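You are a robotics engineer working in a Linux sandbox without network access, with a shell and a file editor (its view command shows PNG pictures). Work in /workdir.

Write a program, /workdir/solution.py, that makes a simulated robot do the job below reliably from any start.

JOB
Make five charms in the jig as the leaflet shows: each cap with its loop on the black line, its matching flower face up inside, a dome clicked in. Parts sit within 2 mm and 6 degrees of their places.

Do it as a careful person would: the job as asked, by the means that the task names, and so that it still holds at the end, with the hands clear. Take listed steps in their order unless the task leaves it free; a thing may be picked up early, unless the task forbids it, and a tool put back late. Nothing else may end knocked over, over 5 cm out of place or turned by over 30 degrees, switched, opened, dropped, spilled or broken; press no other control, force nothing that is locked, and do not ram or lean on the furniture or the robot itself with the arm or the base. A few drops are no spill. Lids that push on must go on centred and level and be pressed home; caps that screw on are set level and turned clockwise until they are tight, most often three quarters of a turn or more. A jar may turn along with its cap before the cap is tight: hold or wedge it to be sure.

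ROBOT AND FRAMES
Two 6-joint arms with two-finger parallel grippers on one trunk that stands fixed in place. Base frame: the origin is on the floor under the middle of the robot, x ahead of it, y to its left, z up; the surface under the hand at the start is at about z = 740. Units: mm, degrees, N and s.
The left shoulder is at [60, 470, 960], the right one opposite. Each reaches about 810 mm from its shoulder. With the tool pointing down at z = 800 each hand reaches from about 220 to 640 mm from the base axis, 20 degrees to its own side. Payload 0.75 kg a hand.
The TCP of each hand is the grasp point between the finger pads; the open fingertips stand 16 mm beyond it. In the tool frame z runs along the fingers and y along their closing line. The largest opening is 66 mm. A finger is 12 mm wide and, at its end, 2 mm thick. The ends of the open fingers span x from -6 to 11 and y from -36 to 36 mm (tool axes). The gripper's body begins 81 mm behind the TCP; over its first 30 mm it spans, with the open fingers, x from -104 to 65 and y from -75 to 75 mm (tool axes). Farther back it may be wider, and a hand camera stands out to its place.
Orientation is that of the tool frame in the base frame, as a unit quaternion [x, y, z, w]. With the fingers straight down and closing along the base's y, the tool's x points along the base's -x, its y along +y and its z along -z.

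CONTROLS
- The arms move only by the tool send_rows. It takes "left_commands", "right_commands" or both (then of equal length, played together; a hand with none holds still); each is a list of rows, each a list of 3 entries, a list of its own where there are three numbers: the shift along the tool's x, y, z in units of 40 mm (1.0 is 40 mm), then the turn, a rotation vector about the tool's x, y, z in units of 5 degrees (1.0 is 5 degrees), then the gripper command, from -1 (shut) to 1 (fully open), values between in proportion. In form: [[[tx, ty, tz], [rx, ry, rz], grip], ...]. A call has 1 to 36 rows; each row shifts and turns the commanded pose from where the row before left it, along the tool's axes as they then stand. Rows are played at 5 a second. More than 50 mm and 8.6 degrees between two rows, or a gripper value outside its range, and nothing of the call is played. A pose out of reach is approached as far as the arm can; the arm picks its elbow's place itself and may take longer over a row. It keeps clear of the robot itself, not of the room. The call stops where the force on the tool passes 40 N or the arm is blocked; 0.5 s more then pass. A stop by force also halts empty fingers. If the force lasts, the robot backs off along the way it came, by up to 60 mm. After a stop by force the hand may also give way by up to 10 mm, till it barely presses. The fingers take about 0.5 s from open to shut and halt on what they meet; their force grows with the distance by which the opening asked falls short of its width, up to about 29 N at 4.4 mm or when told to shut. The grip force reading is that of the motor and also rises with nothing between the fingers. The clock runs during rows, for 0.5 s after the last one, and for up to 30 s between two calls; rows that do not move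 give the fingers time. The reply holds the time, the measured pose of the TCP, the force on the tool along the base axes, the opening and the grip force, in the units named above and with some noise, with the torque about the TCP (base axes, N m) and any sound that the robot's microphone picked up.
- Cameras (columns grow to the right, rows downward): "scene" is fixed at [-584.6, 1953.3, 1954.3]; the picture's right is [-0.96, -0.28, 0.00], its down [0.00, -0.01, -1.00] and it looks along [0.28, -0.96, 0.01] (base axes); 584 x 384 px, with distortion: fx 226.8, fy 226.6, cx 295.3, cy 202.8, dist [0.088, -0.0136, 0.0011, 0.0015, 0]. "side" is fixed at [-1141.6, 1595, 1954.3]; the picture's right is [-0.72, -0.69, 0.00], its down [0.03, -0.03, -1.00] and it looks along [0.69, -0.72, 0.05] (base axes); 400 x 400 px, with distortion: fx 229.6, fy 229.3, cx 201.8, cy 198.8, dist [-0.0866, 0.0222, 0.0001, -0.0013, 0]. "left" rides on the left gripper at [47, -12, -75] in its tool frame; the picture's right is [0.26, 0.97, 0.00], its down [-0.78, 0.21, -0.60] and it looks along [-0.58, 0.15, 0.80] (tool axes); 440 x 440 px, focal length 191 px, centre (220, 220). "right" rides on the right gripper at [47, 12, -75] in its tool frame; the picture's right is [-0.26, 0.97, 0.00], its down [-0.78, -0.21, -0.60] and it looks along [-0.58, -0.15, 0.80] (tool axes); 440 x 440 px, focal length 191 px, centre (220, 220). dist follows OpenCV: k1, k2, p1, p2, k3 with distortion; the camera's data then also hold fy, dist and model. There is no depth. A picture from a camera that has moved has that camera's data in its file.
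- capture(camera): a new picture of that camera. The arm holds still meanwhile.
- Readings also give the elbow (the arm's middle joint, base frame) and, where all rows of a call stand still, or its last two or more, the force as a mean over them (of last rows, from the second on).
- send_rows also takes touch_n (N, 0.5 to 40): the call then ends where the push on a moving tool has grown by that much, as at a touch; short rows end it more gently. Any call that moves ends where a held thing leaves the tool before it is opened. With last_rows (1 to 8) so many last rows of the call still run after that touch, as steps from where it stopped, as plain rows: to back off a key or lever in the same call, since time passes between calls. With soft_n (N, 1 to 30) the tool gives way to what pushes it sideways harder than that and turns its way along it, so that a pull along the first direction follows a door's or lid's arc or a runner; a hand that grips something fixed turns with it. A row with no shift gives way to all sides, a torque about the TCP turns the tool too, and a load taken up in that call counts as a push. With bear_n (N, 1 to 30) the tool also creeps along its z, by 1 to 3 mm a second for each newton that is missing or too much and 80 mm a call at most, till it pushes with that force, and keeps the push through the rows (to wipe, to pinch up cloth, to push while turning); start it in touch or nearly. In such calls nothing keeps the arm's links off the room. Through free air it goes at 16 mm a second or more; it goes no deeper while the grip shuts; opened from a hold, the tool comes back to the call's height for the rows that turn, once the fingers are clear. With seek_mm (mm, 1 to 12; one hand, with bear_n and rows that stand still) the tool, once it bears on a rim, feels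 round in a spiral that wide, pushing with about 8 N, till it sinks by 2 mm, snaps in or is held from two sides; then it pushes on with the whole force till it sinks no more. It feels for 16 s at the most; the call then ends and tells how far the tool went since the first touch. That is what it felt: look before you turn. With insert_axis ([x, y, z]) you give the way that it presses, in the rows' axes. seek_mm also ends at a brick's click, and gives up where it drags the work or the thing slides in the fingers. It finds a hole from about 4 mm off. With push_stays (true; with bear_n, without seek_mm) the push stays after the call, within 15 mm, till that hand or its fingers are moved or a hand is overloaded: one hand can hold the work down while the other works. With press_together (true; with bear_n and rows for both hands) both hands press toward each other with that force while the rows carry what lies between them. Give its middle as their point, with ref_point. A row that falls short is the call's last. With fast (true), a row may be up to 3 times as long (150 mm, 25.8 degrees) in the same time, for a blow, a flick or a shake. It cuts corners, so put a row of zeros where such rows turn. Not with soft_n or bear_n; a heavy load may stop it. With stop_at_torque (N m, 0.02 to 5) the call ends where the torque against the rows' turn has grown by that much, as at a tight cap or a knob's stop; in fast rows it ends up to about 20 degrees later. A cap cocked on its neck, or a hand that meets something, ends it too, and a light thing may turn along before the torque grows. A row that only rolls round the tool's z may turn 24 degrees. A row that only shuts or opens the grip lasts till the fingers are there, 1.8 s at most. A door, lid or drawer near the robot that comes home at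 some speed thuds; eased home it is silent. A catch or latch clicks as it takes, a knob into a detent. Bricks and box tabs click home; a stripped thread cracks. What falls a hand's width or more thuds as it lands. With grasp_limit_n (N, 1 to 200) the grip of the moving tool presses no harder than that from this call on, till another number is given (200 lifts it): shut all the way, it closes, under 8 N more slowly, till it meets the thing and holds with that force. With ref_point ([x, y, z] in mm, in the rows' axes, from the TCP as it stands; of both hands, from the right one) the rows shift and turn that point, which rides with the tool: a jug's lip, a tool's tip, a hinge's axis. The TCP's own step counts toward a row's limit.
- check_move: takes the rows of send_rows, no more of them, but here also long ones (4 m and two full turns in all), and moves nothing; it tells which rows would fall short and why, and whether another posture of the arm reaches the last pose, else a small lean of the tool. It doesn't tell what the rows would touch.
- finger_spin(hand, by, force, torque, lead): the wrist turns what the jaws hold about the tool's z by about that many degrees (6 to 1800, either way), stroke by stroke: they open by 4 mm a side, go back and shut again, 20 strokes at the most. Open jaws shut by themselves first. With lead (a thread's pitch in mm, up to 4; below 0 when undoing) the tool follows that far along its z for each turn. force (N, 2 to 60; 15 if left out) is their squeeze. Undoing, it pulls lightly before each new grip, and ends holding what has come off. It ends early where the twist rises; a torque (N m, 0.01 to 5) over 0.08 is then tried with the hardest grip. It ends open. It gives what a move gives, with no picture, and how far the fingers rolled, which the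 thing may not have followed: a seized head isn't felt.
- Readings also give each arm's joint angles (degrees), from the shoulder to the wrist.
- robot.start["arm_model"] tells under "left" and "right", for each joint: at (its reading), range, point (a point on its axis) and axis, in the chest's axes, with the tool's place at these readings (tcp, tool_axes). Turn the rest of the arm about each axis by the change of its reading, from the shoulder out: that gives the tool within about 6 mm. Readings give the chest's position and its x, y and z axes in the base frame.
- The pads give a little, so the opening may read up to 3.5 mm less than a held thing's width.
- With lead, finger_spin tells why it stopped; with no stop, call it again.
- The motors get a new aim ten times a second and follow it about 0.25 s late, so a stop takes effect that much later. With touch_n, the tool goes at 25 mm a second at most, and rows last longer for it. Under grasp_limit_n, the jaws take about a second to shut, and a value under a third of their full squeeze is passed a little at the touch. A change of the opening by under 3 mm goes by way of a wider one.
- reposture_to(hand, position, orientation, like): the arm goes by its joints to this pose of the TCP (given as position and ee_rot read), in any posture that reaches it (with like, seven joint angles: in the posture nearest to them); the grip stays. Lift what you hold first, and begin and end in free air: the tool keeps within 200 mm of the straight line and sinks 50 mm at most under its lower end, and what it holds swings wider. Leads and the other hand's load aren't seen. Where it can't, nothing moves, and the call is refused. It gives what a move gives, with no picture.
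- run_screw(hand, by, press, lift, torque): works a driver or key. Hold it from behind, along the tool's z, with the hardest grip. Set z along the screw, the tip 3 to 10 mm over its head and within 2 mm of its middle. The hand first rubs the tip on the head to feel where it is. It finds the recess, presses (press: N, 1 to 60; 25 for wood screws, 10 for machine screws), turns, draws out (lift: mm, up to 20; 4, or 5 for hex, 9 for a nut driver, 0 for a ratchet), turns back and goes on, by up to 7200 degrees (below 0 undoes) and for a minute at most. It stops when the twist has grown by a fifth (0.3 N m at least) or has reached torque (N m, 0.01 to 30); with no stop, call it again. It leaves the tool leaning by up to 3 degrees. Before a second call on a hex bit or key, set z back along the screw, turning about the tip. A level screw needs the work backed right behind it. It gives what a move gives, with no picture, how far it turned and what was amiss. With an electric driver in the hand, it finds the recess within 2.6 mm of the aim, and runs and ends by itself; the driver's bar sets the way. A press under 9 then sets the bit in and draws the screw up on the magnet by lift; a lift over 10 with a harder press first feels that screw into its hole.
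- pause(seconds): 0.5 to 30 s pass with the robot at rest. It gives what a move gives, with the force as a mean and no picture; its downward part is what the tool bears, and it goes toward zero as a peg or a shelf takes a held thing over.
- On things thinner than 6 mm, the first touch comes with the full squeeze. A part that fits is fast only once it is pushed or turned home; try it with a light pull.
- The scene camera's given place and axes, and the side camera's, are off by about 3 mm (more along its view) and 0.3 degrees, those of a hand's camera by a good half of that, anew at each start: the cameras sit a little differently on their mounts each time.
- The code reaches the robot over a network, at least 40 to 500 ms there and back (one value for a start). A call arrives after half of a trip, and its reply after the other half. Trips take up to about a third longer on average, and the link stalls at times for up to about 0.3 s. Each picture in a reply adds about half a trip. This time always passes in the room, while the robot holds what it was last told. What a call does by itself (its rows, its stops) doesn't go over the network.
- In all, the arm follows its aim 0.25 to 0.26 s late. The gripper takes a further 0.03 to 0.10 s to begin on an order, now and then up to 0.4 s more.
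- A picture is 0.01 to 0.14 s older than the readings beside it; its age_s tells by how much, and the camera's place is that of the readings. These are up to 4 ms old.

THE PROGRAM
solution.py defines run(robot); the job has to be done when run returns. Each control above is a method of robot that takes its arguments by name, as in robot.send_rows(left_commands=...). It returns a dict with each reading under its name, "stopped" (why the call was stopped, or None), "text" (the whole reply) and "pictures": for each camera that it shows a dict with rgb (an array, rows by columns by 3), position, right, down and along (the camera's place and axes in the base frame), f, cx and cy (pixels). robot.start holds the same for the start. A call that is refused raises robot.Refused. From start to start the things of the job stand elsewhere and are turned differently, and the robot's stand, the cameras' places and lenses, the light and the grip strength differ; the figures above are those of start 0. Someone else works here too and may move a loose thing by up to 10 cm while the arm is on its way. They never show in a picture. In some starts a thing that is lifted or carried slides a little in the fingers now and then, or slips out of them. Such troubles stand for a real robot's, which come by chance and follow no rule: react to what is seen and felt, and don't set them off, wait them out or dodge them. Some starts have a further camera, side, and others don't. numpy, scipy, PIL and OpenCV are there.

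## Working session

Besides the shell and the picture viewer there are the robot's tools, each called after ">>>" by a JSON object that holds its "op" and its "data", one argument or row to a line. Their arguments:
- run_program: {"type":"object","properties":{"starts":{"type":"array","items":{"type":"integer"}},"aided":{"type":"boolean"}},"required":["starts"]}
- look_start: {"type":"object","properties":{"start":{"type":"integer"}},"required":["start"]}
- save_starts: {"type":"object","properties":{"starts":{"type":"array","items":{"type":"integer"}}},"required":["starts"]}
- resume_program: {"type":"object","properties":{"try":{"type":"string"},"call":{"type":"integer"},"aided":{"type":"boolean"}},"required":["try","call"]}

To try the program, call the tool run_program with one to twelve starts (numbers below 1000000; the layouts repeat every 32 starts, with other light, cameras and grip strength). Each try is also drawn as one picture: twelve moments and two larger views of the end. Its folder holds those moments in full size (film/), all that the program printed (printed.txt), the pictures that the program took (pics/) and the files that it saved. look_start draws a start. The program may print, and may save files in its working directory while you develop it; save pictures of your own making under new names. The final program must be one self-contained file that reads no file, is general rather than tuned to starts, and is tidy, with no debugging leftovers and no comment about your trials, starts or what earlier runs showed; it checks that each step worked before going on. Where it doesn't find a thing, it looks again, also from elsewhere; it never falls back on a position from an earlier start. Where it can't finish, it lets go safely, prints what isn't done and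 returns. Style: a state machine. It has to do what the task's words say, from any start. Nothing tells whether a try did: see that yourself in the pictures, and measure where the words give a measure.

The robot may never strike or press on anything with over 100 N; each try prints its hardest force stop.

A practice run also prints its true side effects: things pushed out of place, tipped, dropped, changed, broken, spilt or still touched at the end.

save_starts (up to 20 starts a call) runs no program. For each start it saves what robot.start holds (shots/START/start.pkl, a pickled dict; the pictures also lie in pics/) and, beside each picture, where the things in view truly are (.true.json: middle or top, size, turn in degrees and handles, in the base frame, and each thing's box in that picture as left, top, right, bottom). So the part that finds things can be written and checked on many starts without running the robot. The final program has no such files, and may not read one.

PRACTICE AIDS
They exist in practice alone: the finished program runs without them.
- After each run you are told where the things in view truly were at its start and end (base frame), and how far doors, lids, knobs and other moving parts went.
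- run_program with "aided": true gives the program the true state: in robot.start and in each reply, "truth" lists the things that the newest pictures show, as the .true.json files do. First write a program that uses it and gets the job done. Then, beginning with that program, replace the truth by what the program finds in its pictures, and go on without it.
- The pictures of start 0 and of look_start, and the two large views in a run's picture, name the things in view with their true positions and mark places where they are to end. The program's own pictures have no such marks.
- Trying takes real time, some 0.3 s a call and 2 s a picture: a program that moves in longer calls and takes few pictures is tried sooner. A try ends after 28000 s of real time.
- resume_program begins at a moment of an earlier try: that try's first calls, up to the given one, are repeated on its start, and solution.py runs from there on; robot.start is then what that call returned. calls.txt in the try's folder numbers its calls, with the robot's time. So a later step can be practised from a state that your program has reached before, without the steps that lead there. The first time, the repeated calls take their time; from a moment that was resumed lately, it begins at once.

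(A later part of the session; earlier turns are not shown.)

```bash
cd /workdir && cat src/b_view.py
```

```text
# ---------------------------------------------------------------------------- pictures and edge fitting

@dataclass
class Edges:
    """Points on a thing's edges. Going along direction, the colour rises by contrast toward the right."""
    points: np.ndarray
    directions: np.ndarray
    contrast: np.ndarray

    def __add__(self, other):
        return Edges(*(np.vstack([a, b]) for a, b in zip(vars(self).values(), vars(other).values())))

    def __getitem__(self, keep):
        return Edges(*(a[keep] for a in vars(self).values()))


NO_EDGES = Edges(*np.zeros((3, 0, 3)))
BRIGHTER, DARKER = np.ones(3), -np.ones(3)


def edges_through(points, directions, contrast):
    return Edges(points, unit(directions), np.tile(contrast / np.abs(contrast).sum(), (len(points), 1)))


def line(a, b, count, contrast):
    a, b = np.array(a, float), np.array(b, float)
    return edges_through(a + (np.arange(count)[:, None] + 0.5) / count * (b - a), np.tile(b - a, (count, 1)), contrast)


def ring(radius, z=0.0, count=36, start=0.0, end=360.0):
    angles = np.radians(start + (np.arange(count) + 0.5) / count * (end - start))
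    return np.c_[radius * np.cos(angles), radius * np.sin(angles), np.full(count, z)]


def arc(centre, radius, count, contrast, start=0.0, end=360.0):
    """An edge round centre; contrast is the outside's colour less the inside's."""
    spokes = ring(radius, 0.0, count, start, end)
    return edges_through(spokes + centre, np.cross((0, 0, 1), spokes), contrast)


def rectangle(x0, x1, y0, y1, spacing, contrast):
    corners = [(x0, y0, 0), (x1, y0, 0), (x1, y1, 0), (x0, y1, 0), (x0, y0, 0)]
    return sum((line(a, b, max(1, round(norm(np.subtract(a, b)) / spacing)), contrast)
                for a, b in zip(corners, corners[1:])), NO_EDGES)


def finger_edges(opening):
    """The outline of the two fingertips, in the tool frame."""
    result = NO_EDGES
    for s in (-1, 1):
        def at(x, y, z):
            return x, s * (opening / 2 + y), z
        for a, b, count in ((at(7.8, 0, 15.63), at(-0.1, 0, 15.63), 6),
                            (at(-2.3, 0.27, 12.63), at(-11.5, 2.7, -14.37), 14),
                            (at(11.9, 10.39, -2.37), at(9.5, 1.99, 12.63), 14)):
            result += line(*(a, b)[::s], count, BRIGHTER)
    return result


FINGER_BLOCKS = (  # corners of convex blocks that cover a finger; y counts outward from its inner face
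    [(9.2, 0, 15.8), (9.2, 0.6, 15.8), (-1.5, 0, 15.8), (-28, 6.5, -62), (-28, 28, -62), (16.5, 3.5, -28), (16.5, 26, -28)],
    [(16.5, 3.5, -28), (16.5, 26, -28), (23, 4, -35), (23, 28, -35), (25, 5, -48), (25, 30, -48),
     (19, 6, -70), (19, 36, -70), (-20, 6, -62), (-20, 30, -62)],
)


@dataclass
class Fit:
    pose: np.ndarray
    support: float  # share of the visible edge points that lie on an edge of the picture
    count: int  # how many do
    covariance: np.ndarray


class View:
    """One picture of a hand camera, with the pose that the hand had."""

    def __init__(self, picture, tool, mount, opening, gains):
        self.rgb = np.asarray(picture["rgb"], np.float32) * gains.astype(np.float32)
        self.focal = picture["f"]
        self.centre = np.array([picture["cx"], picture["cy"]]) - 0.5
        self.tool, self.mount = tool, mount
        self.free = np.zeros(self.rgb.shape[:2], np.uint8)
        self.free[3:-12, 3:-3] = 1
        for block, s in itertools.product(FINGER_BLOCKS, (-1, 1)):
            self.hide(carry(tool, (np.array(block, float) + (0, opening / 2, 0)) * (1, s, 1)))

    @property
    def camera(self):
        return self.tool @ self.mount

    def eye(self, t):
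        """The camera's place in the frame t."""
        return carry(inverse(t), self.camera[:3, 3])

    def project(self, points):
        p = carry(inverse(self.camera), points)
        return self.centre + self.focal * p[..., :2] / np.maximum(p[..., 2:], 1.0)

    def on_level(self, pixels, z):
        """Where the rays through these pixels meet the level z."""
        pixels, camera = np.asarray(pixels, float), self.camera
        rays = np.concatenate([(pixels - self.centre) / self.focal, np.ones_like(pixels[..., :1])], -1) @ camera[:3, :3].T
        return camera[:3, 3] + rays * (z - camera[2, 3]) / np.minimum(rays[..., 2:], -1e-3)

    def hide(self, points):
        """Marks what lies behind the hull of these points as not to be seen."""
        hull = cv2.convexHull(np.clip(self.project(points), -3000, 3000).round().astype(np.int32))
        cv2.fillConvexPoly(self.free, hull, 0)
        cv2.polylines(self.free, [hull], True, 0, 3)

    @staticmethod
    def _sample(image, pixels, how):
        flat = pixels.reshape(-1, 2).astype(np.float32)
        grid = np.resize(flat, (len(flat) // 1024 + 1, 1024, 2))
        values = cv2.remap(image, grid, None, how, borderMode=cv2.BORDER_REPLICATE)
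        return values.reshape(-1, *image.shape[2:])[:len(flat)].reshape(*pixels.shape[:-1], *image.shape[2:])

    def colours(self, pixels):
        return self._sample(self.rgb, pixels, cv2.INTER_LINEAR)

    def colours_at(self, points):
        return self.colours(self.project(points))

    def sees(self, pixels):
        return self._sample(self.free, pixels, cv2.INTER_NEAREST) > 0

    def lay(self, edges, t):
        """The pixels of a thing's edge points, and the edges' normals there."""
        pixels = self.project(carry(t, edges.points))
        along = unit(self.project(carry(t, edges.points + 0.1 * edges.directions)) - pixels)
        return pixels, along[:, ::-1] * (-1, 1)

    def best_shift(self, edges, pixels, normals, reach):
        """The shift in the picture at which the edges as a whole meet most contrast."""
        steps = np.arange(-reach, reach + 0.1, 1.0 if reach <= 12 else 2.0)
        shifts = np.array(list(itertools.product(steps, steps)))
        at = pixels + shifts[:, None]
        outer, inner = self.colours(at + 1.5 * normals), self.colours(at - 1.5 * normals)
        rise = ((outer - inner) * edges.contrast).sum(-1) / ((outer + inner).mean(-1) / 2 + 10)
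        return shifts[np.argmax((np.clip(rise, -0.25, 0.25) * self.sees(at)).sum(1))]

    def find_edges(self, edges, pixels, normals, reach, least):
        """How far along each normal the picture's edge lies, and whether there is one."""
        steps = np.arange(-reach - 1.5, reach + 1.51, 0.5)
        at = pixels[:, None] + steps[:, None] * normals[:, None]
        profile = sum(self.colours(at + k * (normals[:, ::-1] * (1, -1))[:, None]) for k in (-0.8, 0, 0.8)) / 3
        level = np.einsum("nmc,nc->nm", profile, edges.contrast)
        rise, steps = (level[:, 4:] - level[:, :-4]) / (profile.mean((1, 2))[:, None] + 10), steps[2:-2]
        peak = np.zeros_like(rise)
        peak[:, 1:-1] = (rise[:, 1:-1] >= rise[:, :-2]) & (rise[:, 1:-1] >= rise[:, 2:])
        merit = peak * rise * np.exp(-0.25 * (steps / reach) ** 2)
        rows, best = np.arange(len(rise)), np.clip(np.argmax(merit, 1), 1, len(steps) - 2)
        before, top, after = (rise[rows, best + k] for k in (-1, 0, 1))
        offset = steps[best] + np.clip(0.25 * (before - after) / np.minimum(before - 2 * top + after, -1e-9), -0.5, 0.5)
        return offset, (merit[rows, best] > 0) & (top > least)

    def fit(self, model, t, spread, shift=8, reaches=(4, 2.5, 1.5), least=0.04):
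        """Fits a thing's pose to the picture, starting from t, which is known to within spread.

        model gives the edges that face the camera, from the camera's place in the thing's frame.
        """
        start, prior = t, np.diag(1 / np.square(spread))
        for reach in ([0] if shift else []) + list(reaches):
            edges = model(self.eye(t))
            pixels, normals = self.lay(edges, t)
            visible = self.sees(pixels + 1.5 * normals) & self.sees(pixels - 1.5 * normals)
            if visible.sum() < 8:
                return Fit(start, 0.0, 0, np.linalg.inv(prior))
            edges, pixels, normals = edges[visible], pixels[visible], normals[visible]
            if reach:
                offset, found = self.find_edges(edges, pixels, normals, reach, least)
            else:
                offset, found = normals @ self.best_shift(edges, pixels, normals, shift), np.ones(len(pixels), bool)
            target, scale = pixels + offset[:, None] * normals, max(0.4, reach / 3) if reach else 50.0
            for _ in range(3):
                local = inverse(self.camera) @ t
                p = carry(local, edges.points)
                misfit = ((self.centre + self.focal * p[:, :2] / p[:, 2:] - target) * normals).sum(1)
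                slope = self.focal / p[:, 2:] * np.c_[normals, -(normals * p[:, :2]).sum(1) / p[:, 2]] @ local[:3, :3]
                slope = np.c_[slope, np.radians(np.cross(edges.points, slope))]
                weighted = slope.T * (found / (1 + (misfit / scale) ** 2))
                information = weighted @ slope + prior
                t = varied(t, -np.linalg.solve(information, weighted @ misfit + prior @ difference(start, t)))
        good = found & (np.abs(misfit) < 0.9)
        return Fit(t, float(good.mean()), int(good.sum()), np.linalg.inv(information))


def fit_mount(view, opening):
    """The camera's true place on the hand, from where the fingertips show; None if they don't show well."""
    view.free[:] = 1
    edges = finger_edges(opening)
    fit = view.fit(lambda eye: edges, view.tool, [3.0] * 3 + [0.01] * 3, shift=9, reaches=(5, 3, 2, 1.5), least=0.12)
    return inverse(fit.pose) @ view.camera if fit.support > 0.85 else None


# ---------------------------------------------------------------------------- the jig

JIG_HALF = np.array([140.0, 36.0])  # its frame: middle of the top face, x toward pocket 5, y toward the lines
PITCH, POCKET_Y, POCKET_RADIUS, POCKET_DEPTH, LABEL_Y = 52.0, 2.0, 16.7, 4.2, -26.4
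LABEL_RGB = np.array([[200, 45, 55], [240, 195, 45], [50, 95, 190], [50, 160, 80], [135, 65, 180]], float)
WHITE_RGB, WOOD_RGB = np.array([235.0, 232.0, 222.0]), np.array([215.0, 160.0, 110.0])
HUES = np.array([355.0, 45.0, 218.0, 135.0, 277.0])
JIG_TOP = 769.0  # about


def pocket_x(pocket):
    return (pocket - 2) * PITCH


def jig_edges(filled=()):
    result = rectangle(-140, 140, -36, 36, 9, np.array([-1, 0, 0.8])) + rectangle(-135, 135, -33.95, -18.8, 4.5, WOOD_RGB - WHITE_RGB)
    for pocket in range(5):
        x, rise = pocket_x(pocket), WHITE_RGB - LABEL_RGB[pocket]
        result += arc((x + 11.75, LABEL_Y, 0), 6.73, 6, rise, -70, 70) + arc((x - 11.75, LABEL_Y, 0), 6.73, 6, rise, 110, 250)
        mark = rectangle(x - 1.02, x + 1.02, 19.7, 34.75, 2.5, BRIGHTER)
        result += mark[mark.points[:, 1] > 28] if pocket in filled else mark + arc((x, POCKET_Y, 0), POCKET_RADIUS, 20, BRIGHTER)
    return result


def colour_masks(rgb, least_saturation):
    """For each of the five colours, the pixels that have it."""
    hue, saturation, value = np.moveaxis(cv2.cvtColor(np.ascontiguousarray(rgb, np.float32), cv2.COLOR_RGB2HSV), -1, 0)
    widths, floors = (17, 9, 24, 38, 30), least_saturation + np.array([0.17, 0.27, 0.05, 0.0, 0.0])
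    return [(np.abs(wrap(hue - h)) < w) & (saturation > s) & (value > 28) for h, w, s in zip(HUES, widths, floors)]


def guess_jig(view):
    """Rough poses of the jig, the likeliest first, from its row of coloured labels."""
    spots = []
    for pocket, mask in enumerate(colour_masks(cv2.GaussianBlur(view.rgb, (0, 0), 0.8), 0.28)):
        for contour in cv2.findContours(mask.astype(np.uint8) & view.free, cv2.RETR_EXTERNAL, cv2.CHAIN_APPROX_NONE)[0]:
            outline = view.on_level(contour[:, 0], JIG_TOP)[:, :2].astype(np.float32)
            moments = cv2.moments(cv2.convexHull(outline))
            if len(contour) > 10 and 110 < moments["m00"] < 900:
                spots.append((pocket, np.array([moments["m10"], moments["m01"]]) / moments["m00"]))
    guesses = {}
    for (i, a), (j, b) in itertools.combinations(spots, 2):
        if i == j or not 0.8 < norm(b - a) / abs(j - i) / PITCH < 1.25:
            continue
        step = (b - a) / (j - i)
        members = tuple(n for n, (k, c) in enumerate(spots) if norm(a + (k - i) * step - c) < 7)
        pockets, places = np.array([spots[n][0] for n in members]), np.array([spots[n][1] for n in members])
        step, middle = np.polyfit(pockets - 2, places, 1)
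        eye = view.camera[:3, 3]
        label = eye + (np.r_[middle, JIG_TOP] - eye) * PITCH / norm(step)
        guesses[members] = pose(about_z(bearing(step)), label) @ pose(None, (0, -LABEL_Y, 0))
    return [guesses[members] for members in sorted(guesses, key=len, reverse=True)[:3]]


def fit_jig(view, expected, filled):
    """The jig's pose in this view, looked for first where it is expected and then anywhere; or None."""
    edges = jig_edges(filled)

    def settled(t, spread, shift, reaches):
        fit = view.fit(lambda eye: edges, t, spread, shift, reaches)
        return fit if fit.support > 0.68 and fit.count > 45 else None

    loose = np.r_[[20.0] * 3, [6.0] * 3]
    fit = None if expected is None else settled(expected, loose, 8, (5, 3, 2, 1.5, 1.5))
    if fit and fit.support > 0.8:
        return fit
    for guess in guess_jig(view):
        tries = [settled(guess @ pose(turn((roll, 0, 0))), loose, 8, (8, 6, 4, 3, 2, 1.5, 1.5)) for roll in (0, -8, 8)]
        tries = [t for t in tries + [fit] if t]
        if tries:
            return max(tries, key=lambda t: t.count)
    return fit


def colour_gains(view, jig):
    """Gains on red, green and blue that make the jig's label strip white; None if too little of it shows."""
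    pixels = view.project(carry(jig, [(x + dx, LABEL_Y + dy, 0) for x in (-78, -26, 26, 78)
                                      for dx in (-2, 0, 2) for dy in (-3, 0, 3)]))
    colours = view.colours(pixels)[view.sees(pixels)]
    if len(colours) < 9:
        return None
    gains = np.median(WHITE_RGB / colours, 0)
    return gains / gains.mean()
```

```bash
cd /workdir && cat src/c_parts.py src/d_arm.py src/d_plan.py spy.py dev.py
```

```text
# ---------------------------------------------------------------------------- the parts

# A part's frame lies in the middle of its underside; a cap's loop points along y.
RIM, FLOOR, FLOOR_RADIUS, TEETH, TEETH_RADIUS, TEETH_DEPTH = 6.0, 1.6, 12.85, 21, 15.04, 0.97
LOOP, LOOP_RADIUS = np.array([0.0, 18.8, 5.6]), 3.1
FLOWER_RADIUS, FLOWER_TOP = 12.72, 1.7
DOME_RADIUS, DOME_WALL, DOME_TOP, POST_RADIUS = 12.7, 4.8, 8.0, 8.85
LEVEL = np.r_[[5.0] * 3, 1.0, 1.0, 10.0]  # spreads for fits of a part that lies flat, or may be tipped
TIPPED = np.r_[[5.0] * 3, 10.0, 10.0, 10.0]


def toward_eye(points, eye):
    """How squarely the outside of a part at these points faces the camera, from -1 to 1."""
    return unit(points * (1, 1, 0)) @ unit(eye)


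def over_rim(points, eye):
    """Whether these points inside a cap show over its rim."""
    crossing = points + (eye - points) * (RIM - points[:, 2:]) / (eye[2] - points[:, 2:])
    return np.hypot(crossing[:, 0], crossing[:, 1]) < TEETH_RADIUS - 1.2


def floor_model(colour, height=FLOOR):
    edges = arc((0, 0, height), FLOOR_RADIUS, 48, LABEL_RGB[colour] - WHITE_RGB)
    return lambda eye: edges[over_rim(edges.points, eye)]


def teeth_edges(view, t):
    """The cap's toothed outline, where it stands against the background."""
    def outline(teeth):
        angles, radii = 2 * np.pi * teeth / TEETH, TEETH_RADIUS + TEETH_DEPTH * (4 * np.abs(teeth % 1 - 0.5) - 1)
        return np.c_[radii * np.cos(angles), radii * np.sin(angles), np.full(len(teeth), RIM)]
    teeth = (np.arange(TEETH)[:, None] + (0.16, 0.34, 0.66, 0.84)).ravel()
    points, eye = outline(teeth), view.eye(t)
    away = bearing(-eye)
    wall = np.median(view.colours_at(carry(t, ring(13.8, RIM - 1.3, 12, away - 60, away + 60))), 0)
    contrast = view.colours_at(carry(t, points * (1.2, 1.2, 1))) - wall
    edges = Edges(points, unit(outline(teeth + 0.01) - points), contrast / (np.abs(contrast).sum(1, keepdims=True) + 1))
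    return edges[toward_eye(points, eye) < 0.2]


def teeth_turn(view, t):
    """The small turn about its axis that brings the model's teeth onto those in the picture."""
    edges = teeth_edges(view, t)
    points = ring(TEETH_RADIUS, RIM, 8 * TEETH)
    pixels = view.project(carry(t, points))
    use = view.sees(pixels) & (toward_eye(points, view.eye(t)) < 0.2)
    wall = -view.colours(pixels) @ np.median(edges.contrast, 0)
    wall -= np.convolve(np.r_[wall[-4:], wall, wall[:3]], np.ones(8) / 8, "valid")
    return np.degrees(np.angle((use * wall * np.exp(1j * TEETH * np.arctan2(points[:, 1], points[:, 0]))).sum())) / TEETH


def loop_strength(view, t):
    """How clearly a wire loop shows where a cap at t has it; None if the fingers hide that place."""
    rings = [view.project(carry(t, LOOP + ring(LOOP_RADIUS + d, 0, 14, -30, 210))) for d in (-1.8, 0, 1.8)]
    if view.sees(rings[1]).mean() < 0.7:
        return None
    inner, wire, outer = (np.log(view.colours(pixels) + 12) for pixels in rings)
    ridge = np.linalg.norm(wire - np.clip(wire, np.minimum(inner, outer), np.maximum(inner, outer)), axis=1)
    return float(np.sort(ridge)[2:-2].mean())


def fit_cap(view, t, spread, colour, height=FLOOR, shift=8):
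    """A cap's pose, with its turn known only up to whole teeth; height is that of the pale floor or flower in it."""
    floor = floor_model(colour, height)
    rough = view.fit(floor, t, spread, shift, (4, 3, 2))
    if rough.support < 0.6:
        return rough
    t = rough.pose @ pose(about_z(teeth_turn(view, rough.pose)))
    teeth = teeth_edges(view, t)
    return view.fit(lambda eye: floor(eye) + teeth, t, spread, 0, (1.5, 1.5, 1.5))


def find_loop(view, t):
    """t turned by whole teeth so that its loop is where the picture has it, and how clear that choice is."""
    turned = [t @ pose(about_z(360 * k / TEETH)) for k in range(TEETH)]
    strengths = np.array([loop_strength(view, option) or 0.0 for option in turned])
    best = int(np.argmax(strengths))
    return turned[best], strengths[best], np.delete(strengths, best).max()


def flower_model(eye):
    return arc((0, 0, FLOWER_TOP), FLOWER_RADIUS, 48, DARKER)


def post_model(eye):
    edges = arc((0, 0, 0), POST_RADIUS, 48, np.array([0.5, 1, 1]))
    return edges[toward_eye(edges.points, eye * (1, 1, 0)) < 0.15]

# ---------------------------------------------------------------------------- the arms

class Setback(Exception):
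    """A step didn't work; the job can go on by looking again."""


def tip_of(tool):
    return carry(tool, TIP)


def tool_with_tip(axes, tip):
    return pose(axes, np.asarray(tip, float) - axes @ TIP)


class Arm:
    """One arm with its gripper and camera. All poses are true ones, by way of the calibration.

    Friction makes each joint rest short of its aim. That lag is learnt for both directions and added
    to the aim; what is left over is taken out by settle.
    """
    SCATTER = np.array([0.09, 0.14, 0.14, 0.15, 0.15])  # of a joint's small step, degrees

    def __init__(self, robot, side, calibration):
        self.robot, self.side, self.calibration = robot, side, calibration
        self.mount, self.gains = CAMERA_MOUNT[side], np.ones(3)
        self.grip = FULL_OPENING
        self.lag = {1: np.array([0.3, 0.2, 0.55, 0.15, 0.1, 0.25]), -1: np.array([-0.3, -1.1, -0.15, -0.15, -0.3, -0.25])}
        self.way = np.zeros(6)
        self._read(robot.start)
        self.aim = self.q.copy()

    def _read(self, reply):
        self.reply = reply
        self.q = joints_at(self.side, pose(from_quaternion(reply[self.side + "_ee_rot"]), reply[self.side + "_position"]))
        self.opening = float(reply[self.side + "_width"])
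        self.push = float(reply[self.side + "_ft_force"][2])

    @property
    def tool(self):
        return self.calibration.tool(self.side, self.q)

    @property
    def tip(self):
        return tip_of(self.tool)

    def joints(self, tool):
        return self.calibration.joints(self.side, tool)

    def look(self):
        picture = self.robot.capture(camera=self.side)["pictures"][self.side]
        u, _, v = np.linalg.svd(np.array([picture["right"], picture["down"], picture["along"]]).T)
        self.q = joints_at(self.side, pose(u @ v, picture["position"]) @ inverse(CAMERA_MOUNT[self.side]))
        return View(picture, self.tool, self.mount, self.opening, self.gains)

    def play(self, aims, **options):
        """Sends these joint aims as rows, and returns all that the replies said."""
        rows, said = [], ""
        for aim in aims:
            aim = np.r_[aim[:2], max(aim[2], 22.0), aim[3:]]
            step = difference(tool_at(self.side, self.aim), tool_at(self.side, aim))
            for _ in range(parts := int(max(norm(step[:3]) / 42, norm(step[3:]) / 7.5)) + 1):
                following = self.aim + (aim - self.aim) / parts
                step = difference(tool_at(self.side, self.aim), tool_at(self.side, following))
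                rows.append([(step[:3] / 40).tolist(), (step[3:] / 5).tolist(), 2 * self.grip / FULL_OPENING - 1])
                self.aim, parts = following, parts - 1
        for first in range(0, len(rows), 36):
            self._read(self.robot.send_rows(**{self.side + "_commands": rows[first:first + 36]}, **options))
            said += self.reply["text"]
            if self.reply["stopped"]:
                if "commanded pose is now the measured" in self.reply["text"] + self.reply["stopped"]:
                    self.aim, self.way = self.q.copy(), np.zeros(6)
                raise Setback(f"the {self.side} arm was {self.reply['stopped']}")
        return said

    def set_grip(self, opening, rows=1, **options):
        self.grip = float(np.clip(opening, 0.0, FULL_OPENING))
        return self.play([self.aim] * rows, **options)

    def _lags(self):
        return np.where(self.way > 0, self.lag[1], np.where(self.way < 0, self.lag[-1], (self.lag[1] + self.lag[-1]) / 2))

    def _learn_lags(self, moved, rate):
        surprise = np.clip(self.aim - self.q - self._lags(), -0.6, 0.6) * moved * rate
        for way in (1, -1):
            self.lag[way] = self.lag[way] + surprise * np.where(self.way == way, 1.0, 0.4)

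    def _line(self, start, goal, step, swing):
        """Poses from start to goal: the tip goes straight, and the hand turns the way its wrist allows."""
        ends = []
        for tool in (start, goal):
            ahead = bearing(wrist_of(self.side, tool))
            heading = ahead + wrap(heading_of(tool) - ahead)
            ends.append((tip_of(tool), heading, about_z(-heading) @ tool[:3, :3]))
        (p0, h0, r0), (p1, h1, r1) = ends
        tipping = turn_vector(r0.T @ r1)
        count = int(np.ceil(max(norm(p1 - p0) / step, np.hypot(h1 - h0, norm(tipping)) / swing))) + 1
        for s in np.arange(1, count + 1) / count:
            s = 0.5 * s + 0.5 * s * s * (3 - 2 * s)
            tool = tool_with_tip(about_z(h0 + s * (h1 - h0)) @ r0 @ turn(s * tipping), p0 + s * (p1 - p0))
            wrist = wrist_of(self.side, tool)
            excess = np.hypot(*wrist[:2]) - np.sqrt((WRIST_REACH + 5) ** 2 - wrist[2] ** 2)
            yield shifted(tool, -max(0.0, excess) * unit(wrist * (1, 1, 0)))

    def move(self, *goals, step=30.0, swing=6.0, **options):
        """Goes through the goals on straight lines, by at most about step mm and swing degrees a row."""
        aims, start, anchor, travelled = [], self.tool, self.q.copy(), np.zeros(6)
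        for goal in goals:
            for tool in self._line(start, goal, step, swing):
                q = self.joints(tool)
                going = np.abs(q - anchor) > 0.08
                way = np.where(going, np.sign(q - anchor), self.way)
                travelled = np.where(way == self.way, travelled, 0.0) + going * np.abs(q - anchor)
                self.way, anchor = way, np.where(going, q, anchor)
                aims.append(q + self._lags())
            start = goal
        said = self.play(aims + aims[-1:], **options)
        self._learn_lags(travelled > 0.6, 0.3)
        return said

    def _nudge(self, goal, point, tolerance):
        """The joint steps that best take out a small error. Each joint that moves adds scatter, so few do."""
        def error(q):
            tool = self.calibration.tool(self.side, q)
            return np.r_[(carry(goal, point) - carry(tool, point)) / tolerance, turn_vector(goal @ inverse(tool))[:2] / 1.3]
        now = error(self.q)
        slope = np.array([(now - error(self.q + 0.05 * e)) / 0.05 for e in np.eye(6)[:5]]).T
        options = []
        for joints in (list(c) for n in (1, 2, 3, 4, 5) for c in itertools.combinations(range(5), n)):
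            steps = np.zeros(6)
            steps[joints] = np.linalg.solve(slope[:, joints].T @ slope[:, joints] + 0.3 * np.eye(len(joints)), slope[:, joints].T @ now)
            cost = norm(now - slope @ steps[:5]) ** 2 + 0.5 * norm(slope[:, joints] * self.SCATTER[joints]) ** 2
            options.append((cost, steps))
        return min(options, key=lambda option: option[0])[1]

    def settle(self, goal, tolerance, point=TIP, spin=1.5, tries=8):
        """Corrects till point, which rides with the tool, is within tolerance (flat, upright) of its goal."""
        for attempt in range(tries + 1):
            error, twist = carry(goal, point) - carry(self.tool, point), difference(self.tool, goal)[3:]
            placed = np.hypot(*error[:2]) < tolerance[0] and abs(error[2]) < tolerance[1] and norm(twist[:2]) < 2.5
            if placed and abs(twist[2]) < spin or attempt == tries:
                return placed and abs(twist[2]) < spin
            steps = np.zeros(6) if placed else self._nudge(goal, point, np.array(tolerance)[[0, 0, 1]])
            left = difference(self.calibration.tool(self.side, self.q + steps), goal)[5]
            steps[5] = MIRROR[self.side] * left * (abs(left) > 0.6 * spin)
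            way = np.where(steps != 0, np.sign(steps), self.way)
            onward, self.way = way == self.way, way
            fresh = self.q + steps + self._lags()
            further = np.clip(self.aim + 0.85 * steps, fresh - 0.35, fresh + 0.35)
            aim = np.where(steps == 0, self.aim, np.where(onward, further, fresh - 0.15 * steps))
            before = self.q
            self.play([aim, aim])
            self._learn_lags((self.q - before) * np.sign(steps) > 0.12, 0.15)


# ---------------------------------------------------------------------------- choosing grips

@dataclass(frozen=True)
class Kind:
    name: str
    width: float  # across the fingers
    waist: float  # height at which it is held
    toe: float  # height to which the fingers' lowest corner reaches
    seat: float  # height of its place over the pocket's floor
    squeeze: float  # N


CAP = Kind("cap", 31.5, 5.8, 2.8, 0.0, 12.0)
FLOWER = Kind("flower", 25.4, 0.85, -1.4, FLOOR, 6.0)
DOME = Kind("dome", 25.4, 3.4, 0.8, FLOOR + FLOWER_TOP, 12.0)
FINGER_FACE = np.array([(-6.4, 0, 0.6), (-1.3, 0, 15.6), (9.0, 0, 15.6), (11.4, 0, 0.6)])
LEANS = (0, 6, 12, 18, 24, 29, 34, 38, 42)


def grip_on(waist, toe, heading, lean):
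    """The tool's pose in a part's frame: the fingers' faces cross the waist right beside the part's middle."""
    axes = leaning(heading, lean)
    heights = FINGER_FACE @ axes[2]
    heights += toe - waist - heights.min()
    crossings = [a + (b - a) * ha / (ha - hb) for a, b, ha, hb in zip(FINGER_FACE, FINGER_FACE[1:], heights, heights[1:])
                 if ha * hb < 0]
    return pose(axes, (0, 0, waist) - axes @ np.mean(crossings, 0))


def strain(side, tool):
    """How awkward a pose is for the arm; infinite where it should not be asked for."""
    reach, q = norm(wrist_of(side, tool)), joints_at(side, tool)
    if reach > WRIST_REACH or not 24 < q[4] < 118 or abs(q[5]) > 160 or tool[2, 2] > -0.69 or tool[2, 0] > 0.37:
        return np.inf
    return max(0.0, reach - 560) / 6 + (q[5] / 90) ** 2 + (q[3] / 25) ** 2


def jig_clearance(tool, opening, jig):
    """The least distance between the hand and the jig."""
    corners = np.array([(x, y, z) for x in (-104, 0, 65) for y in (-75, -25, 25, 75) for z in (-81,)], float)
    fingers = [(np.array(corner) + (0, opening / 2, 0)) * (1, s, 1) for s in (-1, 1)
               for corner in ((9, 0, 15.6), (-1.3, 0, 15.6), (12, 10, -2), (-7, 8, -2), (16.5, 26, -28), (25, 30, -48))]
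    local = carry(inverse(jig) @ tool, np.vstack([corners, fingers]))
    return np.linalg.norm(np.maximum(np.c_[np.abs(local[:, :2]) - JIG_HALF, local[:, 2]], 0), axis=1).min()

import pickle,time as _time
np.set_printoptions(precision=2,suppress=True,linewidth=170)
SPY=[];TAG=['']
_read0,_look0=Arm._read,Arm.look
def _read1(a,r):
    _read0(a,r);s=a.side
    if hasattr(a,'aim'): SPY.append(dict(what='rows',tag=TAG[0],side=s,t=r['time'],real=_time.time(),aim=a.aim.copy(),q=a.q,way=a.way.copy(),tool=a.tool,f=np.array(r[s+'_ft_force']),tq=np.array(r[s+'_ft_torque']),w=a.opening,gf=r[s+'_grasp_force'],grip=a.grip,stopped=r['stopped'],text='\n'.join(l for l in r['text'].splitlines() if not l.startswith(('left_','right_','time','chest','head pan','right joints','left joints')))))
def _look1(a):
    v=_look0(a);SPY.append(dict(what='look',tag=TAG[0],side=a.side,real=_time.time(),q=a.q,tool=v.tool,w=a.opening,rgb=cv2.imencode('.png',(v.rgb/a.gains).round().clip(0,255).astype('u1'))[1],gains=a.gains,mount=a.mount,jig=a.calibration.jig));return v
Arm._read,Arm.look=_read1,_look1
_run0=run
def run(robot):
    try: _run0(robot)
    finally: pickle.dump(SPY,open('spy.pkl','wb'))
import pickle,glob,json,sys,time
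for _f in sorted(glob.glob('/workdir/src/[a-e]_*.py')): exec(compile(open(_f).read(),_f,'exec'))
np.set_printoptions(precision=2,suppress=True,linewidth=170)
def show(view,pts=(),scale=2,box=None,mask=False,gamma=1):
    img=np.clip(view.rgb,0,255).copy()
    if gamma!=1: img=255*(img/255)**gamma
    if mask: img[view.free==0]=img[view.free==0]*.6+np.array([60,0,60])
    im=cv2.resize(img.astype('u1')[...,::-1],None,fx=scale,fy=scale,interpolation=cv2.INTER_CUBIC).copy()
    for uv,col in pts:
        for u,v in np.clip(uv,-999,999): cv2.circle(im,(int((u+.5)*scale*16),int((v+.5)*scale*16)),12,col,-1,cv2.LINE_AA,4)
    if box is not None:
        w=int((box[2]-box[0])*scale);h=int((box[3]-box[1])*scale)
        im=cv2.warpAffine(im,np.float32([[1,0,-int(box[0]*scale)],[0,1,-int(box[1]*scale)]]),(w,h))
    return im
def label(im,t): cv2.putText(im,str(t),(2,12),0,.4,(0,255,255),1);return im
def grid(ims,cols):
    ims=ims+[0*ims[0]]*(-len(ims)%cols)
    return np.vstack([np.hstack(ims[i:i+cols]) for i in range(0,len(ims),cols)])
def campose(p):
    u,_,v=np.linalg.svd(np.array([p['right'],p['down'],p['along']]).T);return pose(u@v,p['position'])
```

```bash
cd /workdir && sed -n '/^def jig_clearance/,$p' runs/011_start38/solution.py | tail -n +8; echo ------; cat exp.py; echo -----; cat t_plan.py; echo ----; cat t_log.py t_p0.py t_p1.py; ls runs runs/011_start38
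```

```text
import pickle
np.set_printoptions(precision=2,suppress=True,linewidth=170)
LOG=[]
DOMES=[(-75,-190),(-75,-252),(-75,-314),(-5,-205),(-5,-275)]
def axes_for(side,tip,dh=0,t0=0):
    h=bearing(tip-SHOULDER[side])+dh
    for t in range(t0,60):
        T=tool_with_tip(leaning(h,t),tip)
        if norm(wrist_of(side,T))<585: return T
def up(t,z): return shifted(t,(0,0,z))
def plan(kind,P,G,sides=SIDES):
    best=(np.inf,)
    for side in sides:
        for lean in LEANS:
            hs=np.arange(0,360,10.);H=[grip_on(kind.waist,kind.toe,h,lean) for h in hs]
            a=np.array([strain(side,P@h) for h in H]);b=np.array([strain(side,G@h) for h in H])
            if kind is CAP: c=a+b+np.where(np.abs(np.sin(np.radians(hs)))>.7,0,np.inf);cost=c.min();i=j=c.argmin()
            else: cost=a.min()+b.min();i=a.argmin();j=b.argmin()
            best=min(best,(cost+lean/3,side,lean,hs[i],hs[j]))
    return best
def run(robot):
  try: go(robot)
  finally: pickle.dump(LOG,open('log.pkl','wb'))
def go(robot):
    cal=Calibration();arms={s:Arm(robot,s,cal) for s in SIDES};rng=np.random.default_rng(1)
    tr={t['name']:t for t in robot.start['truth']};B=np.array(tr['charms project board']['centre']);J=np.array(tr['charm jig']['centre'])
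    def shot(a,tag,**kw):
        v=a.look();LOG.append(dict(side=a.side,tag=tag,tool=v.tool,w=a.opening,rgb=v.rgb.clip(0,255).astype('u1'),mount=a.mount,jig=cal.jig,**kw));return v
    def park(a): a.move(up(a.tool,max(0,830-a.tip[2])),axes_for(a.side,np.array([300,-MIRROR[a.side]*330,900.])))
    filled=set()
    def seejig(a,v):
        fit=fit_jig(v,cal.jig,filled)
        if fit:
            if cal.jig is None: cal.forget_jig(fit.pose)
            seen=inverse(v.tool)@fit.pose;cal.learn(a.side,a.q,seen,fit.covariance);return a.tool@seen
    for a in arms.values(): park(a)
    for s,a in arms.items():
        m=fit_mount(shot(a,'park'),a.opening);a.mount=m
        n=0
        while n<9:
            tip=J+[rng.uniform(-20,80),rng.uniform(-60,100)*-MIRROR[s],rng.uniform(60,130) if n else 130]
            T=axes_for(s,tip,rng.uniform(-110,110) if n else 0,int(rng.uniform(-10,30)) if n else 0)
            if T is None or joints_at(s,T)[4]<22 or tilt_of(T)<140: continue
            n+=1;a.move(T);seejig(a,shot(a,'jig'))
        park(a)
    off=cal.jig[:3,3]-cal.jig[:3,2]*11-J;print('offset',off)
    def sound(t): return [l for l in t.splitlines() if 'sound' in l.lower() or 'hear' in l.lower() or 'click' in l.lower() or 'thud' in l.lower()]
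    def fit(kind,v,P,c,spread=LEVEL,shift=10):
        if kind is CAP: return fit_cap(v,P,spread,c,shift=shift)
        return v.fit(flower_model if kind is FLOWER else post_model,P,spread,shift,(3,2,1.5,1.5))
    cur=[None]
    def use(side):
        if cur[0] not in (None,side): park(arms[cur[0]])
        cur[0]=side;return arms[side]
    def travel(a,T): z=812;a.move(up(a.tool,max(0,z-a.tip[2])),up(T,max(0,z-tip_of(T)[2])),T)
    for kind,c in [(CAP,0),(FLOWER,0),(DOME,0),(CAP,4),(FLOWER,4),(DOME,4),(CAP,2),(FLOWER,2),(DOME,2)]:
        if kind is CAP: t=tr[COLOURS[c]+' charm cap'];P=pose(about_z(t['yaw']),np.array(t['centre'])+off-(0,0,3))@pose(None,(0,-3.5,0))
        elif kind is FLOWER: t=tr[COLOURS[c]+' flower disc'];P=pose(None,np.array(t['centre'])+off-(0,0,1))
        else: P=pose(None,np.r_[B[:2]+DOMES[c],757]+off)
        place=pose(None,(pocket_x(c),POCKET_Y,-POCKET_DEPTH))
        cost,side,lean,h1,h2=plan(kind,P,cal.jig@place);a=use(side);H=grip_on(kind.waist,kind.toe,h1,lean)
        a.grip=66;travel(a,up(P@H,35));f=fit(kind,shot(a,'far',kind=kind.name,c=c,P=P),P,c);P=f.pose
        a.move(up(P@H,14));f=fit(kind,shot(a,'near',kind=kind.name,c=c,P=P),P,c,shift=4);print('==',kind.name,c,side,lean,'fit',round(f.support,2),difference(P,f.pose)[:3]);P=pose(about_z(bearing(f.pose[:3,0])),f.pose[:3,3])
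        a.grip=kind.width+14;a.move(P@H,step=8);ok=a.settle(P@H,(.9,.7));shot(a,'at',kind=kind.name,c=c,P=P)
        said=a.set_grip(0,grasp_limit_n=kind.squeeze);held=inverse(a.tool)@P
        print('grip',ok,difference(P@H,a.tool)[:3],'w',a.opening,a.reply[side+'_grasp_force'],sound(said))
        a.move(up(a.tool,25),step=10);v=shot(a,'held',kind=kind.name,c=c,P=a.tool@held)
        if kind is not DOME:
            f=fit(kind,v,v.tool@held,c,TIPPED,4);print('in hand',round(f.support,2),f.count,difference(v.tool@held,f.pose),a.opening);held=inverse(v.tool)@f.pose
        lift={'cap':2.4,'flower':RIM+1.2-FLOWER.toe,'dome':RIM+1.2-DOME.toe}[kind.name]
        def goal(jig): return jig@place@pose(about_z(h2-h1),(0,0,lift))@inverse(held)
        travel(a,up(goal(cal.jig),16));v=shot(a,'over',kind=kind.name,c=c,P=a.tool@held)
        if kind is not DOME:
            f=fit(kind,v,v.tool@held,c,TIPPED,4);print('in hand',round(f.support,2),f.count,difference(v.tool@held,f.pose),a.opening);held=inverse(v.tool)@f.pose
        v.hide(carry(v.tool@held,np.vstack([ring(17,0,12),ring(17,7,12)])));jig=seejig(a,v);G=goal(jig);pt=held[:3,3]
        a.move(up(G,4),step=8);a.settle(up(G,4),(1.2,1.5),pt,tries=3);a.move(G,step=3);ok=a.settle(G,(.6,.8),pt,tries=10);shot(a,'set',kind=kind.name,c=c,P=a.tool@held)
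        e=carry(a.tool,pt)-carry(G,pt);said=a.set_grip(kind.width+8,2);print('let go',ok,e,sound(said))
        a.move(up(a.tool,22),step=10);a.set_grip(66);filled.add(c);v=shot(a,'after',kind=kind.name,c=c,P=jig@place);jig=seejig(a,v)
        f=fit_cap(v,jig@place,TIPPED,c,FLOOR if kind is CAP else FLOOR+FLOWER_TOP,4);print('cap in pocket',round(f.support,2),difference(jig@place,f.pose))
        if kind is DOME:
            top=carry(jig@place,(0,0,DOME.seat+DOME_TOP))
            T=jig@place@grip_on(DOME.seat+DOME_TOP+.3,DOME.seat+DOME_TOP,h2,lean)
            a.set_grip(0,grasp_limit_n=5);a.move(up(T,5),step=10);a.settle(up(T,5),(1,1.5));start=a.tool;aim0=a.aim.copy();T0=tool_at(side,aim0)
            for d in list(range(6,60,6))+[40,20,0,-20]:
                try: said=a.play([joints_at(side,up(T0,-d))]*2)
                except Setback as e: print(e);break
                print(' press',d,a.tip-tip_of(T),np.array(a.reply[side+'_ft_force']),sound(said))
                if sound(said) and c==0: print(said)
            a.way[:]=0;a.move(up(T,25));a.set_grip(66);v=shot(a,'pressed',kind=kind.name,c=c,P=jig@place)
    park(a)
------

def up(t,z): return shifted(t,(0,0,z))
def quat(R):
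    v=turn_vector(R);h=np.radians(norm(v))/2;return np.r_[unit(v)*np.sin(h),np.cos(h)]
def run(robot):
    cal=Calibration();a=Arm(robot,'left',cal);s='left';m=1
    def raw(rows,**o): a._read(robot.send_rows(left_commands=rows,**o))
    Z=[0,0,0]
    print(robot.check_move(left_commands=[[Z,Z,1]])['text'])
    print(robot.check_move(left_commands=[[[-15,0,0],Z,1]])['text'])
    T=tool_with_tip(leaning(-30,0),(300,330,900));a.aim=joints_at(s,T);TAG[0]='repost'
    r=robot.reposture_to(hand=s,position=T[:3,3].tolist(),orientation=quat(T[:3,:3]).tolist());a._read(r);print(r['text'])
    for reach in (586,560,520):
        h=-m*35;lean=24
        for d in np.arange(400,800,.5):
            T=tool_with_tip(leaning(h,lean),np.r_[SHOULDER[s][:2]+d*about_z(h)[:2,0],840])
            if norm(wrist_of(s,T))>reach: break
        TAG[0]='go';a.grip=33;a.move(up(T,25),step=30);a.move(T,step=8)
    TAG[0]='shake'
    for k in range(4): raw([[Z,Z,.3],[Z,Z,0]])
    for amp in (.08,.2,.45,1.):
        TAG[0]=f'y {amp}'
        for k in range(5): raw([[[0,amp/40,0],Z,0],[[0,-amp/40,0],Z,0]])
    for amp in (.04,.1,.25):
        TAG[0]=f'rz {amp}'
        for k in range(5): raw([[Z,[0,0,amp/5],0],[Z,[0,0,-amp/5],0]])
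    for name,o in (('touch',dict(touch_n=40)),('fast',dict(fast=True)),('limit',dict(grasp_limit_n=10))):
        TAG[0]=name
        for k in range(5): raw([[[0,1/40,0],Z,.3],[[0,-1/40,0],Z,0]],**o)
    TAG[0]='other'
    for k in range(4): a._read(robot.send_rows(right_commands=[[[0,.1*(-1)**k,0],Z,1]]))
-----
exec(open('t_p1.py').read().split("\nif __"+"name__")[0])
L=pickle.load(open('layouts.pkl','rb'))
def plan(kind,P,G):
    best=(np.inf,)
    for side in SIDES:
        for lean in LEANS:
            hs=np.arange(0,360,10.);H=[grip_on(kind.waist,kind.toe,h,lean) for h in hs]
            a=np.array([strain(side,P@h) for h in H]);b=np.array([strain(side,G@h) for h in H])
            if kind is CAP: c=a+b+np.where(np.abs(np.sin(np.radians(hs)))>.7,0,np.inf);cost=c.min()
            else: cost=a.min()+b.min()
            best=min(best,(cost+lean/3,side,lean))
    return best
for s,(jc,yaw,tilt,B) in L.items():
    J=pose(about_z(yaw),(jc[0],jc[1],769));B=np.array(B[:2]);out=''
    for kind in (CAP,FLOWER,DOME):
        for c,n in enumerate(COLOURS):
            G=J@pose(None,(pocket_x(c),2,0))
            if kind is CAP: P=pose(about_z(CAPS[n][2]),np.r_[B+CAPS[n][:2],757])
            elif kind is FLOWER: P=pose(None,np.r_[B+DISCS[n],757])
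            else: P=pose(None,np.r_[B+DOMES[0],757])
            b=plan(kind,P,G);out+=' --- ' if b[0]==np.inf else f' {b[1][0]}{b[2]:02d} '
        out+='|'
    print(f'{s:2d}',out)
----
exec(open('t_p1.py').read().split("\nif __"+"name__")[0])
def loadlog(run):
    L=pickle.load(open(run+'/log.pkl','rb'))
    for l in L: l['view']=View(dict(rgb=l['rgb'],f=191,cx=220,cy=220),l['tool'],l['mount'],l['w'],np.ones(3))
    return L
if __name__=='__main__':
    L=[l for l in loadlog(sys.argv[1]) if l['tag'] in sys.argv[2].split(',')]
    ims=[label(fix(crop(l['view'],carry(l['P'],(0,0,3)),32,260,gamma=.8),260)[::-1,::-1].copy(),f"{l['tag']} {l['kind']} {l['c']}") for l in L]
    n=int(sys.argv[3])
    cv2.imwrite('v/a.png',grid(ims[:n*5],n))
    if len(ims)>n*5: cv2.imwrite('v/b.png',grid(ims[n*5:n*10],n))
exec(open('dev.py').read())
def load(run):
    D=pickle.load(open(run+'/log.pkl','rb'));cal=Calibration();cal.state=D['cal'];cal.jig=D['jigpose']
    for l in D['log']:
        l['view']=View(dict(rgb=l['rgb'],f=191,cx=220,cy=220),cal.tool(l['side'],l['q']),l['mount'],l['w'],np.ones(3))
    return D,cal
if __name__=='__main__':
    D,cal=load('runs/010_start34')
    ims=[show(l['view'],scale=1)[::-1,::-1].copy() for l in D['log'] if l['tag']=='part']
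    cv2.imwrite('v/a.png',grid(ims[:12],4));cv2.imwrite('v/b.png',grid(ims[12:24],4))
exec(open('t_p0.py').read().split("\nif __"+"name__")[0])
CAPS={'red':(-2,207,-55),'yellow':(-72,189,-110),'blue':(-3,272,-140),'green':(-72,315,-75),'purple':(-73,255,-30)}
DISCS={'blue':(40,-120),'red':(40,-60),'green':(40,0),'purple':(40,60),'yellow':(40,120)}
DOMES=[(-75,-190),(-75,-252),(-75,-314),(-5,-205),(-5,-275)]
def crop(v,p,half=32,size=240,pts=(),gamma=1):
    c=v.project(np.array(p,float));d=carry(inverse(v.camera),p)[2];h=half*191/d
    return show(v,pts,size/2/h,(c[0]-h,c[1]-h,c[0]+h+1e-3,c[1]+h+1e-3),gamma=gamma)[:size,:size]
def fix(im,size=240): return cv2.resize(im,(size,size))
if __name__=='__main__':
    ims=[]
    for run in ('runs/010_start34','runs/010_start37','runs/010_start54'):
        D,cal=load(run);B=D['board'];P=[l for l in D['log'] if l['tag']=='part']
        spots=[(-2,207),(-72,189),(-3,272),(-72,315),(-73,255),(40,120),(40,60),(40,-120),(40,-60),(40,0),(-75,-190),(-75,-252),(-5,-205),(-5,-275)]
        for k,s in enumerate(spots):
            ims.append(fix(crop(P[2*k+1]['view'],np.r_[B[:2]+s,760],27))[::-1,::-1])
    cv2.imwrite('v/a.png',grid(ims,7))
runs:
003_start1
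004_start1
005_start1
006_start1
007_start1
009_start33
010_start34
010_start37
010_start54
011_start38
012_start38
013_start38
014_start38

runs/011_start38:
calls.txt
film
film.png
log.pkl
pics
printed.txt
solution.py
```

View /workdir/start0/pics/000_left.png

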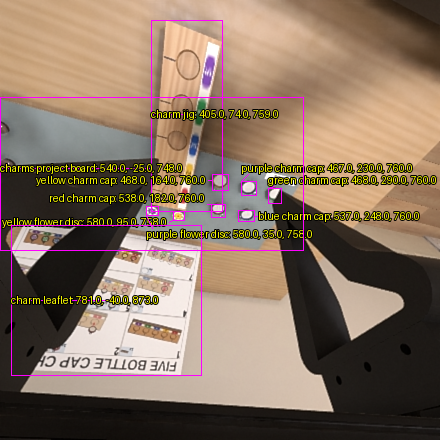

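View /workdir/start0/pics/000_right.png

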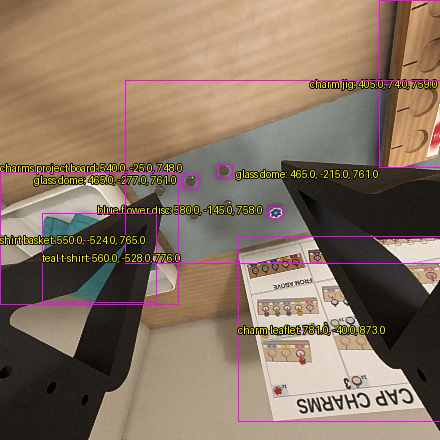

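```bash
cd /workdir && python3 t_log.py runs/011_start38 near,held,over,after,pressed 5 && ls v | head -30 && cat runs/011_start38/printed.txt | head -90
```

```text
a.png
b.png
offset [-3.6   0.82 -4.17]
== cap 0 left 24 fit 0.97 [-0.04 -0.1   0.12]
grip True [0.11 0.74 0.36] w 31.3 9.5 []
in hand 0.91 53 [-1.07 -0.57  0.32  0.15  1.27 -0.12] 31.3
in hand 0.95 55 [-0.1   0.23 -0.2  -0.4   0.07  0.36] 31.3
let go True [ 1.   -0.1   0.26] []
cap in pocket 0.84 [-0.23  0.47 -0.3  -1.16 -0.88 -0.25]
== flower 0 right 24 fit 0.71 [-0.07  0.16  0.06]
grip False [ 2.58 -0.55  2.39] w 24.1 8.1 []
in hand 0.79 22 [-0.18 -0.74  1.18  0.32  1.46  0.  ] 24.1
in hand 0.96 26 [ 0.4  -0.35 -0.03 -1.28 -1.3   0.  ] 24.1
let go True [0.51 0.61 0.09] []
cap in pocket 0.91 [-0.6   0.14 -0.17  1.02 -2.28  4.19]
== dome 0 right 18 fit 1.0 [ 0.51  0.21 -0.59]
grip True [-1.86  0.5  -0.22] w 24.5 9.5 []
let go True [ 0.56 -0.38  0.03] []
cap in pocket 0.83 [-0.46 -0.22  0.07  1.51 -1.64 -1.26]
 press 6 [1.17 1.88 1.01] [-7.8 -8.   3.3] []
 press 12 [ 2.41  2.98 -2.77] [-5.  -5.4  4.2] ['heard: snap']
time: 181.8
left_position: [307.9, 327.9, 919.6]
left_ee_rot: [0.253, 0.967, -0.005, 0.028]
left_ft_force: [0.8, -0.7, -0.6]
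left_ft_torque: [0.0, -0.01, 0.02]
left_width: 65.9
left_grasp_force: 0.2
left_joint angles: [30.1, -8.8, 0.0, 128.0, -0.4, 57.6, 0.9]
left_elbow: [71.0, 464.0, 1265.8]
right_position: [506.9, -3.4, 798.1]
right_ee_rot: [-0.389, 0.904, 0.067, 0.165]
right_ft_force: [-5.0, -5.4, 4.2]
right_ft_torque: [-0.09, 0.08, 0.03]
right_width: 0.0
right_grasp_force: 12.6
right_joint angles: [46.3, 58.6, 0.0, 46.9, -0.3, 54.0, -0.2]
right_elbow: [258.1, -262.0, 1065.0]
right joints allow a turn about the tool's z of: [170.0, -170.0]
chest position: [0.0, -0.1, 960.0]
chest axes: [[1.0, 0.0, 0.0001], [0.0, 1.0, 0.0], [-0.0001, 0.0, 1.0]]
head pan, tilt: [2.2, 47.2]
heard: snap
 press 18 [ 3.62  3.81 -4.57] [-4.6 -5.3  6.6] []
 press 24 [ 5.17  5.78 -4.96] [-2.1 -3.8  8.9] []
 press 30 [ 6.75  7.39 -5.73] [ 1.6 -0.2 10.3] []
 press 36 [ 7.83  9.48 -9.93] [3.8 1.4 6.9] []
 press 42 [  8.86  10.52 -10.71] [-5.  -6.1 14.6] []
 press 48 [ 10.5   12.59 -12.2 ] [-4.3 -5.6 14.8] []
 press 54 [ 10.7   12.69 -12.3 ] [-10.6 -12.8  21.6] []
 press 40 [  9.45  11.44 -12.91] [ 3.1  2.5 10.9] []
 press 20 [  3.64   4.93 -15.67] [5.5 6.1 2.3] []
 press 0 [ -2.02   0.23 -11.1 ] [ 1.3  0.7 -2.9] []
 press -20 [-3.8  -1.88  2.59] [ 0.4 -0.1 -4.1] []
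== cap 4 left 0 fit 0.98 [ 0.07 -0.05  0.08]
grip True [0.34 0.66 0.88] w 31.7 9.9 []
in hand 0.99 69 [-1.09 -0.15  0.32 -1.02 -0.36 -0.08] 31.7
in hand 0.94 66 [ 0.11  0.53 -1.18 -0.23 -1.71  6.27] 31.3
let go True [ 0.08 -1.    0.29] []
cap in pocket 0.6 [ 0.62  0.09 -0.31 -3.84  1.63 -6.36]
== flower 4 left 24 fit 0.96 [ 0.25 -0.23 -0.11]
grip False [-7.79 -0.17 -5.09] w 0.0 3.8 []
in hand 0.23 8 [ 0.95 -1.47  0.92  3.46 -1.98  0.09] 0.0
in hand 0.21 7 [ 0.26 -2.56  0.05 -3.77  1.05  0.01] 0.0
let go False [ 1.83  0.78 -0.48] []
cap in pocket 0.52 [ 0.4   0.38 -2.38  1.07  0.63 -2.96]
== dome 4 right 0 fit 0.96 [ 0.22 -0.27 -0.34]
grip True [-2.36 -0.27 -0.34] w 24.5 10.1 []
let go True [0.59 0.39 0.22] []
cap in pocket 0.65 [-0.34 -0.45 -3.87  1.86 -1.65  0.27]
 press 6 [1.04 0.57 0.49] [-0.8  0.9  3.7] []
 press 12 [ 1.14  0.59 -0.31] [-1.1 -1.4 11.7] ['heard: snap']
 press 18 [ 1.34  0.84 -0.52] [-3. -8. 17.] []
 press 24 [ 1.56  1.12 -0.61] [ -6.7 -15.6  24.4] []
 press 30 [ 2.06  1.32 -1.01] [ -9.3 -20.3  30.4] []
the right arm was stopped in row 2 (right hand): the force on the tool passed its limit at 41 N (the readings are from after the stop); the commanded pose is now the measured one
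== cap 2 left 6 fit 0.95 [ 0.29 -0.14 -0.17]
grip True [-1.9   0.57  0.94] w 31.7 9.9 []
in hand 0.95 63 [-0.57 -0.76  0.17  0.42 -0.49 -0.03] 31.7
in hand 0.91 60 [ 0.03 -0.01 -0.1  -0.33  0.31  0.14] 31.7
let go True [ 0.56 -0.45  0.38] []
cap in pocket 0.82 [-0.55  1.08 -0.97 -2.22 -0.82  0.82]
== flower 2 right 12 fit 1.0 [ 0.02 -0.29  0.16]
grip False [1.92 0.13 1.3 ] w 24.5 4.4 []
in hand 0.69 20 [ 0.81 -0.69 -1.39 -3.79  1.61 -0.01] 24.5
in hand 0.8 24 [ 0.08  0.45  0.68  3.85 -2.72 -0.01] 24.5
let go True [ 0.48 -0.25 -0.09] []
cap in pocket 0.7 [-0.85 -0.68 -2.17 -1.16  1.43  0.67]
== dome 2 right 6 fit 1.0 [ 0.09 -0.05 -0.86]
grip True [-1.12 -1.16 -1.26] w 24.5 9.6 []
Traceback (most recent call last):
```

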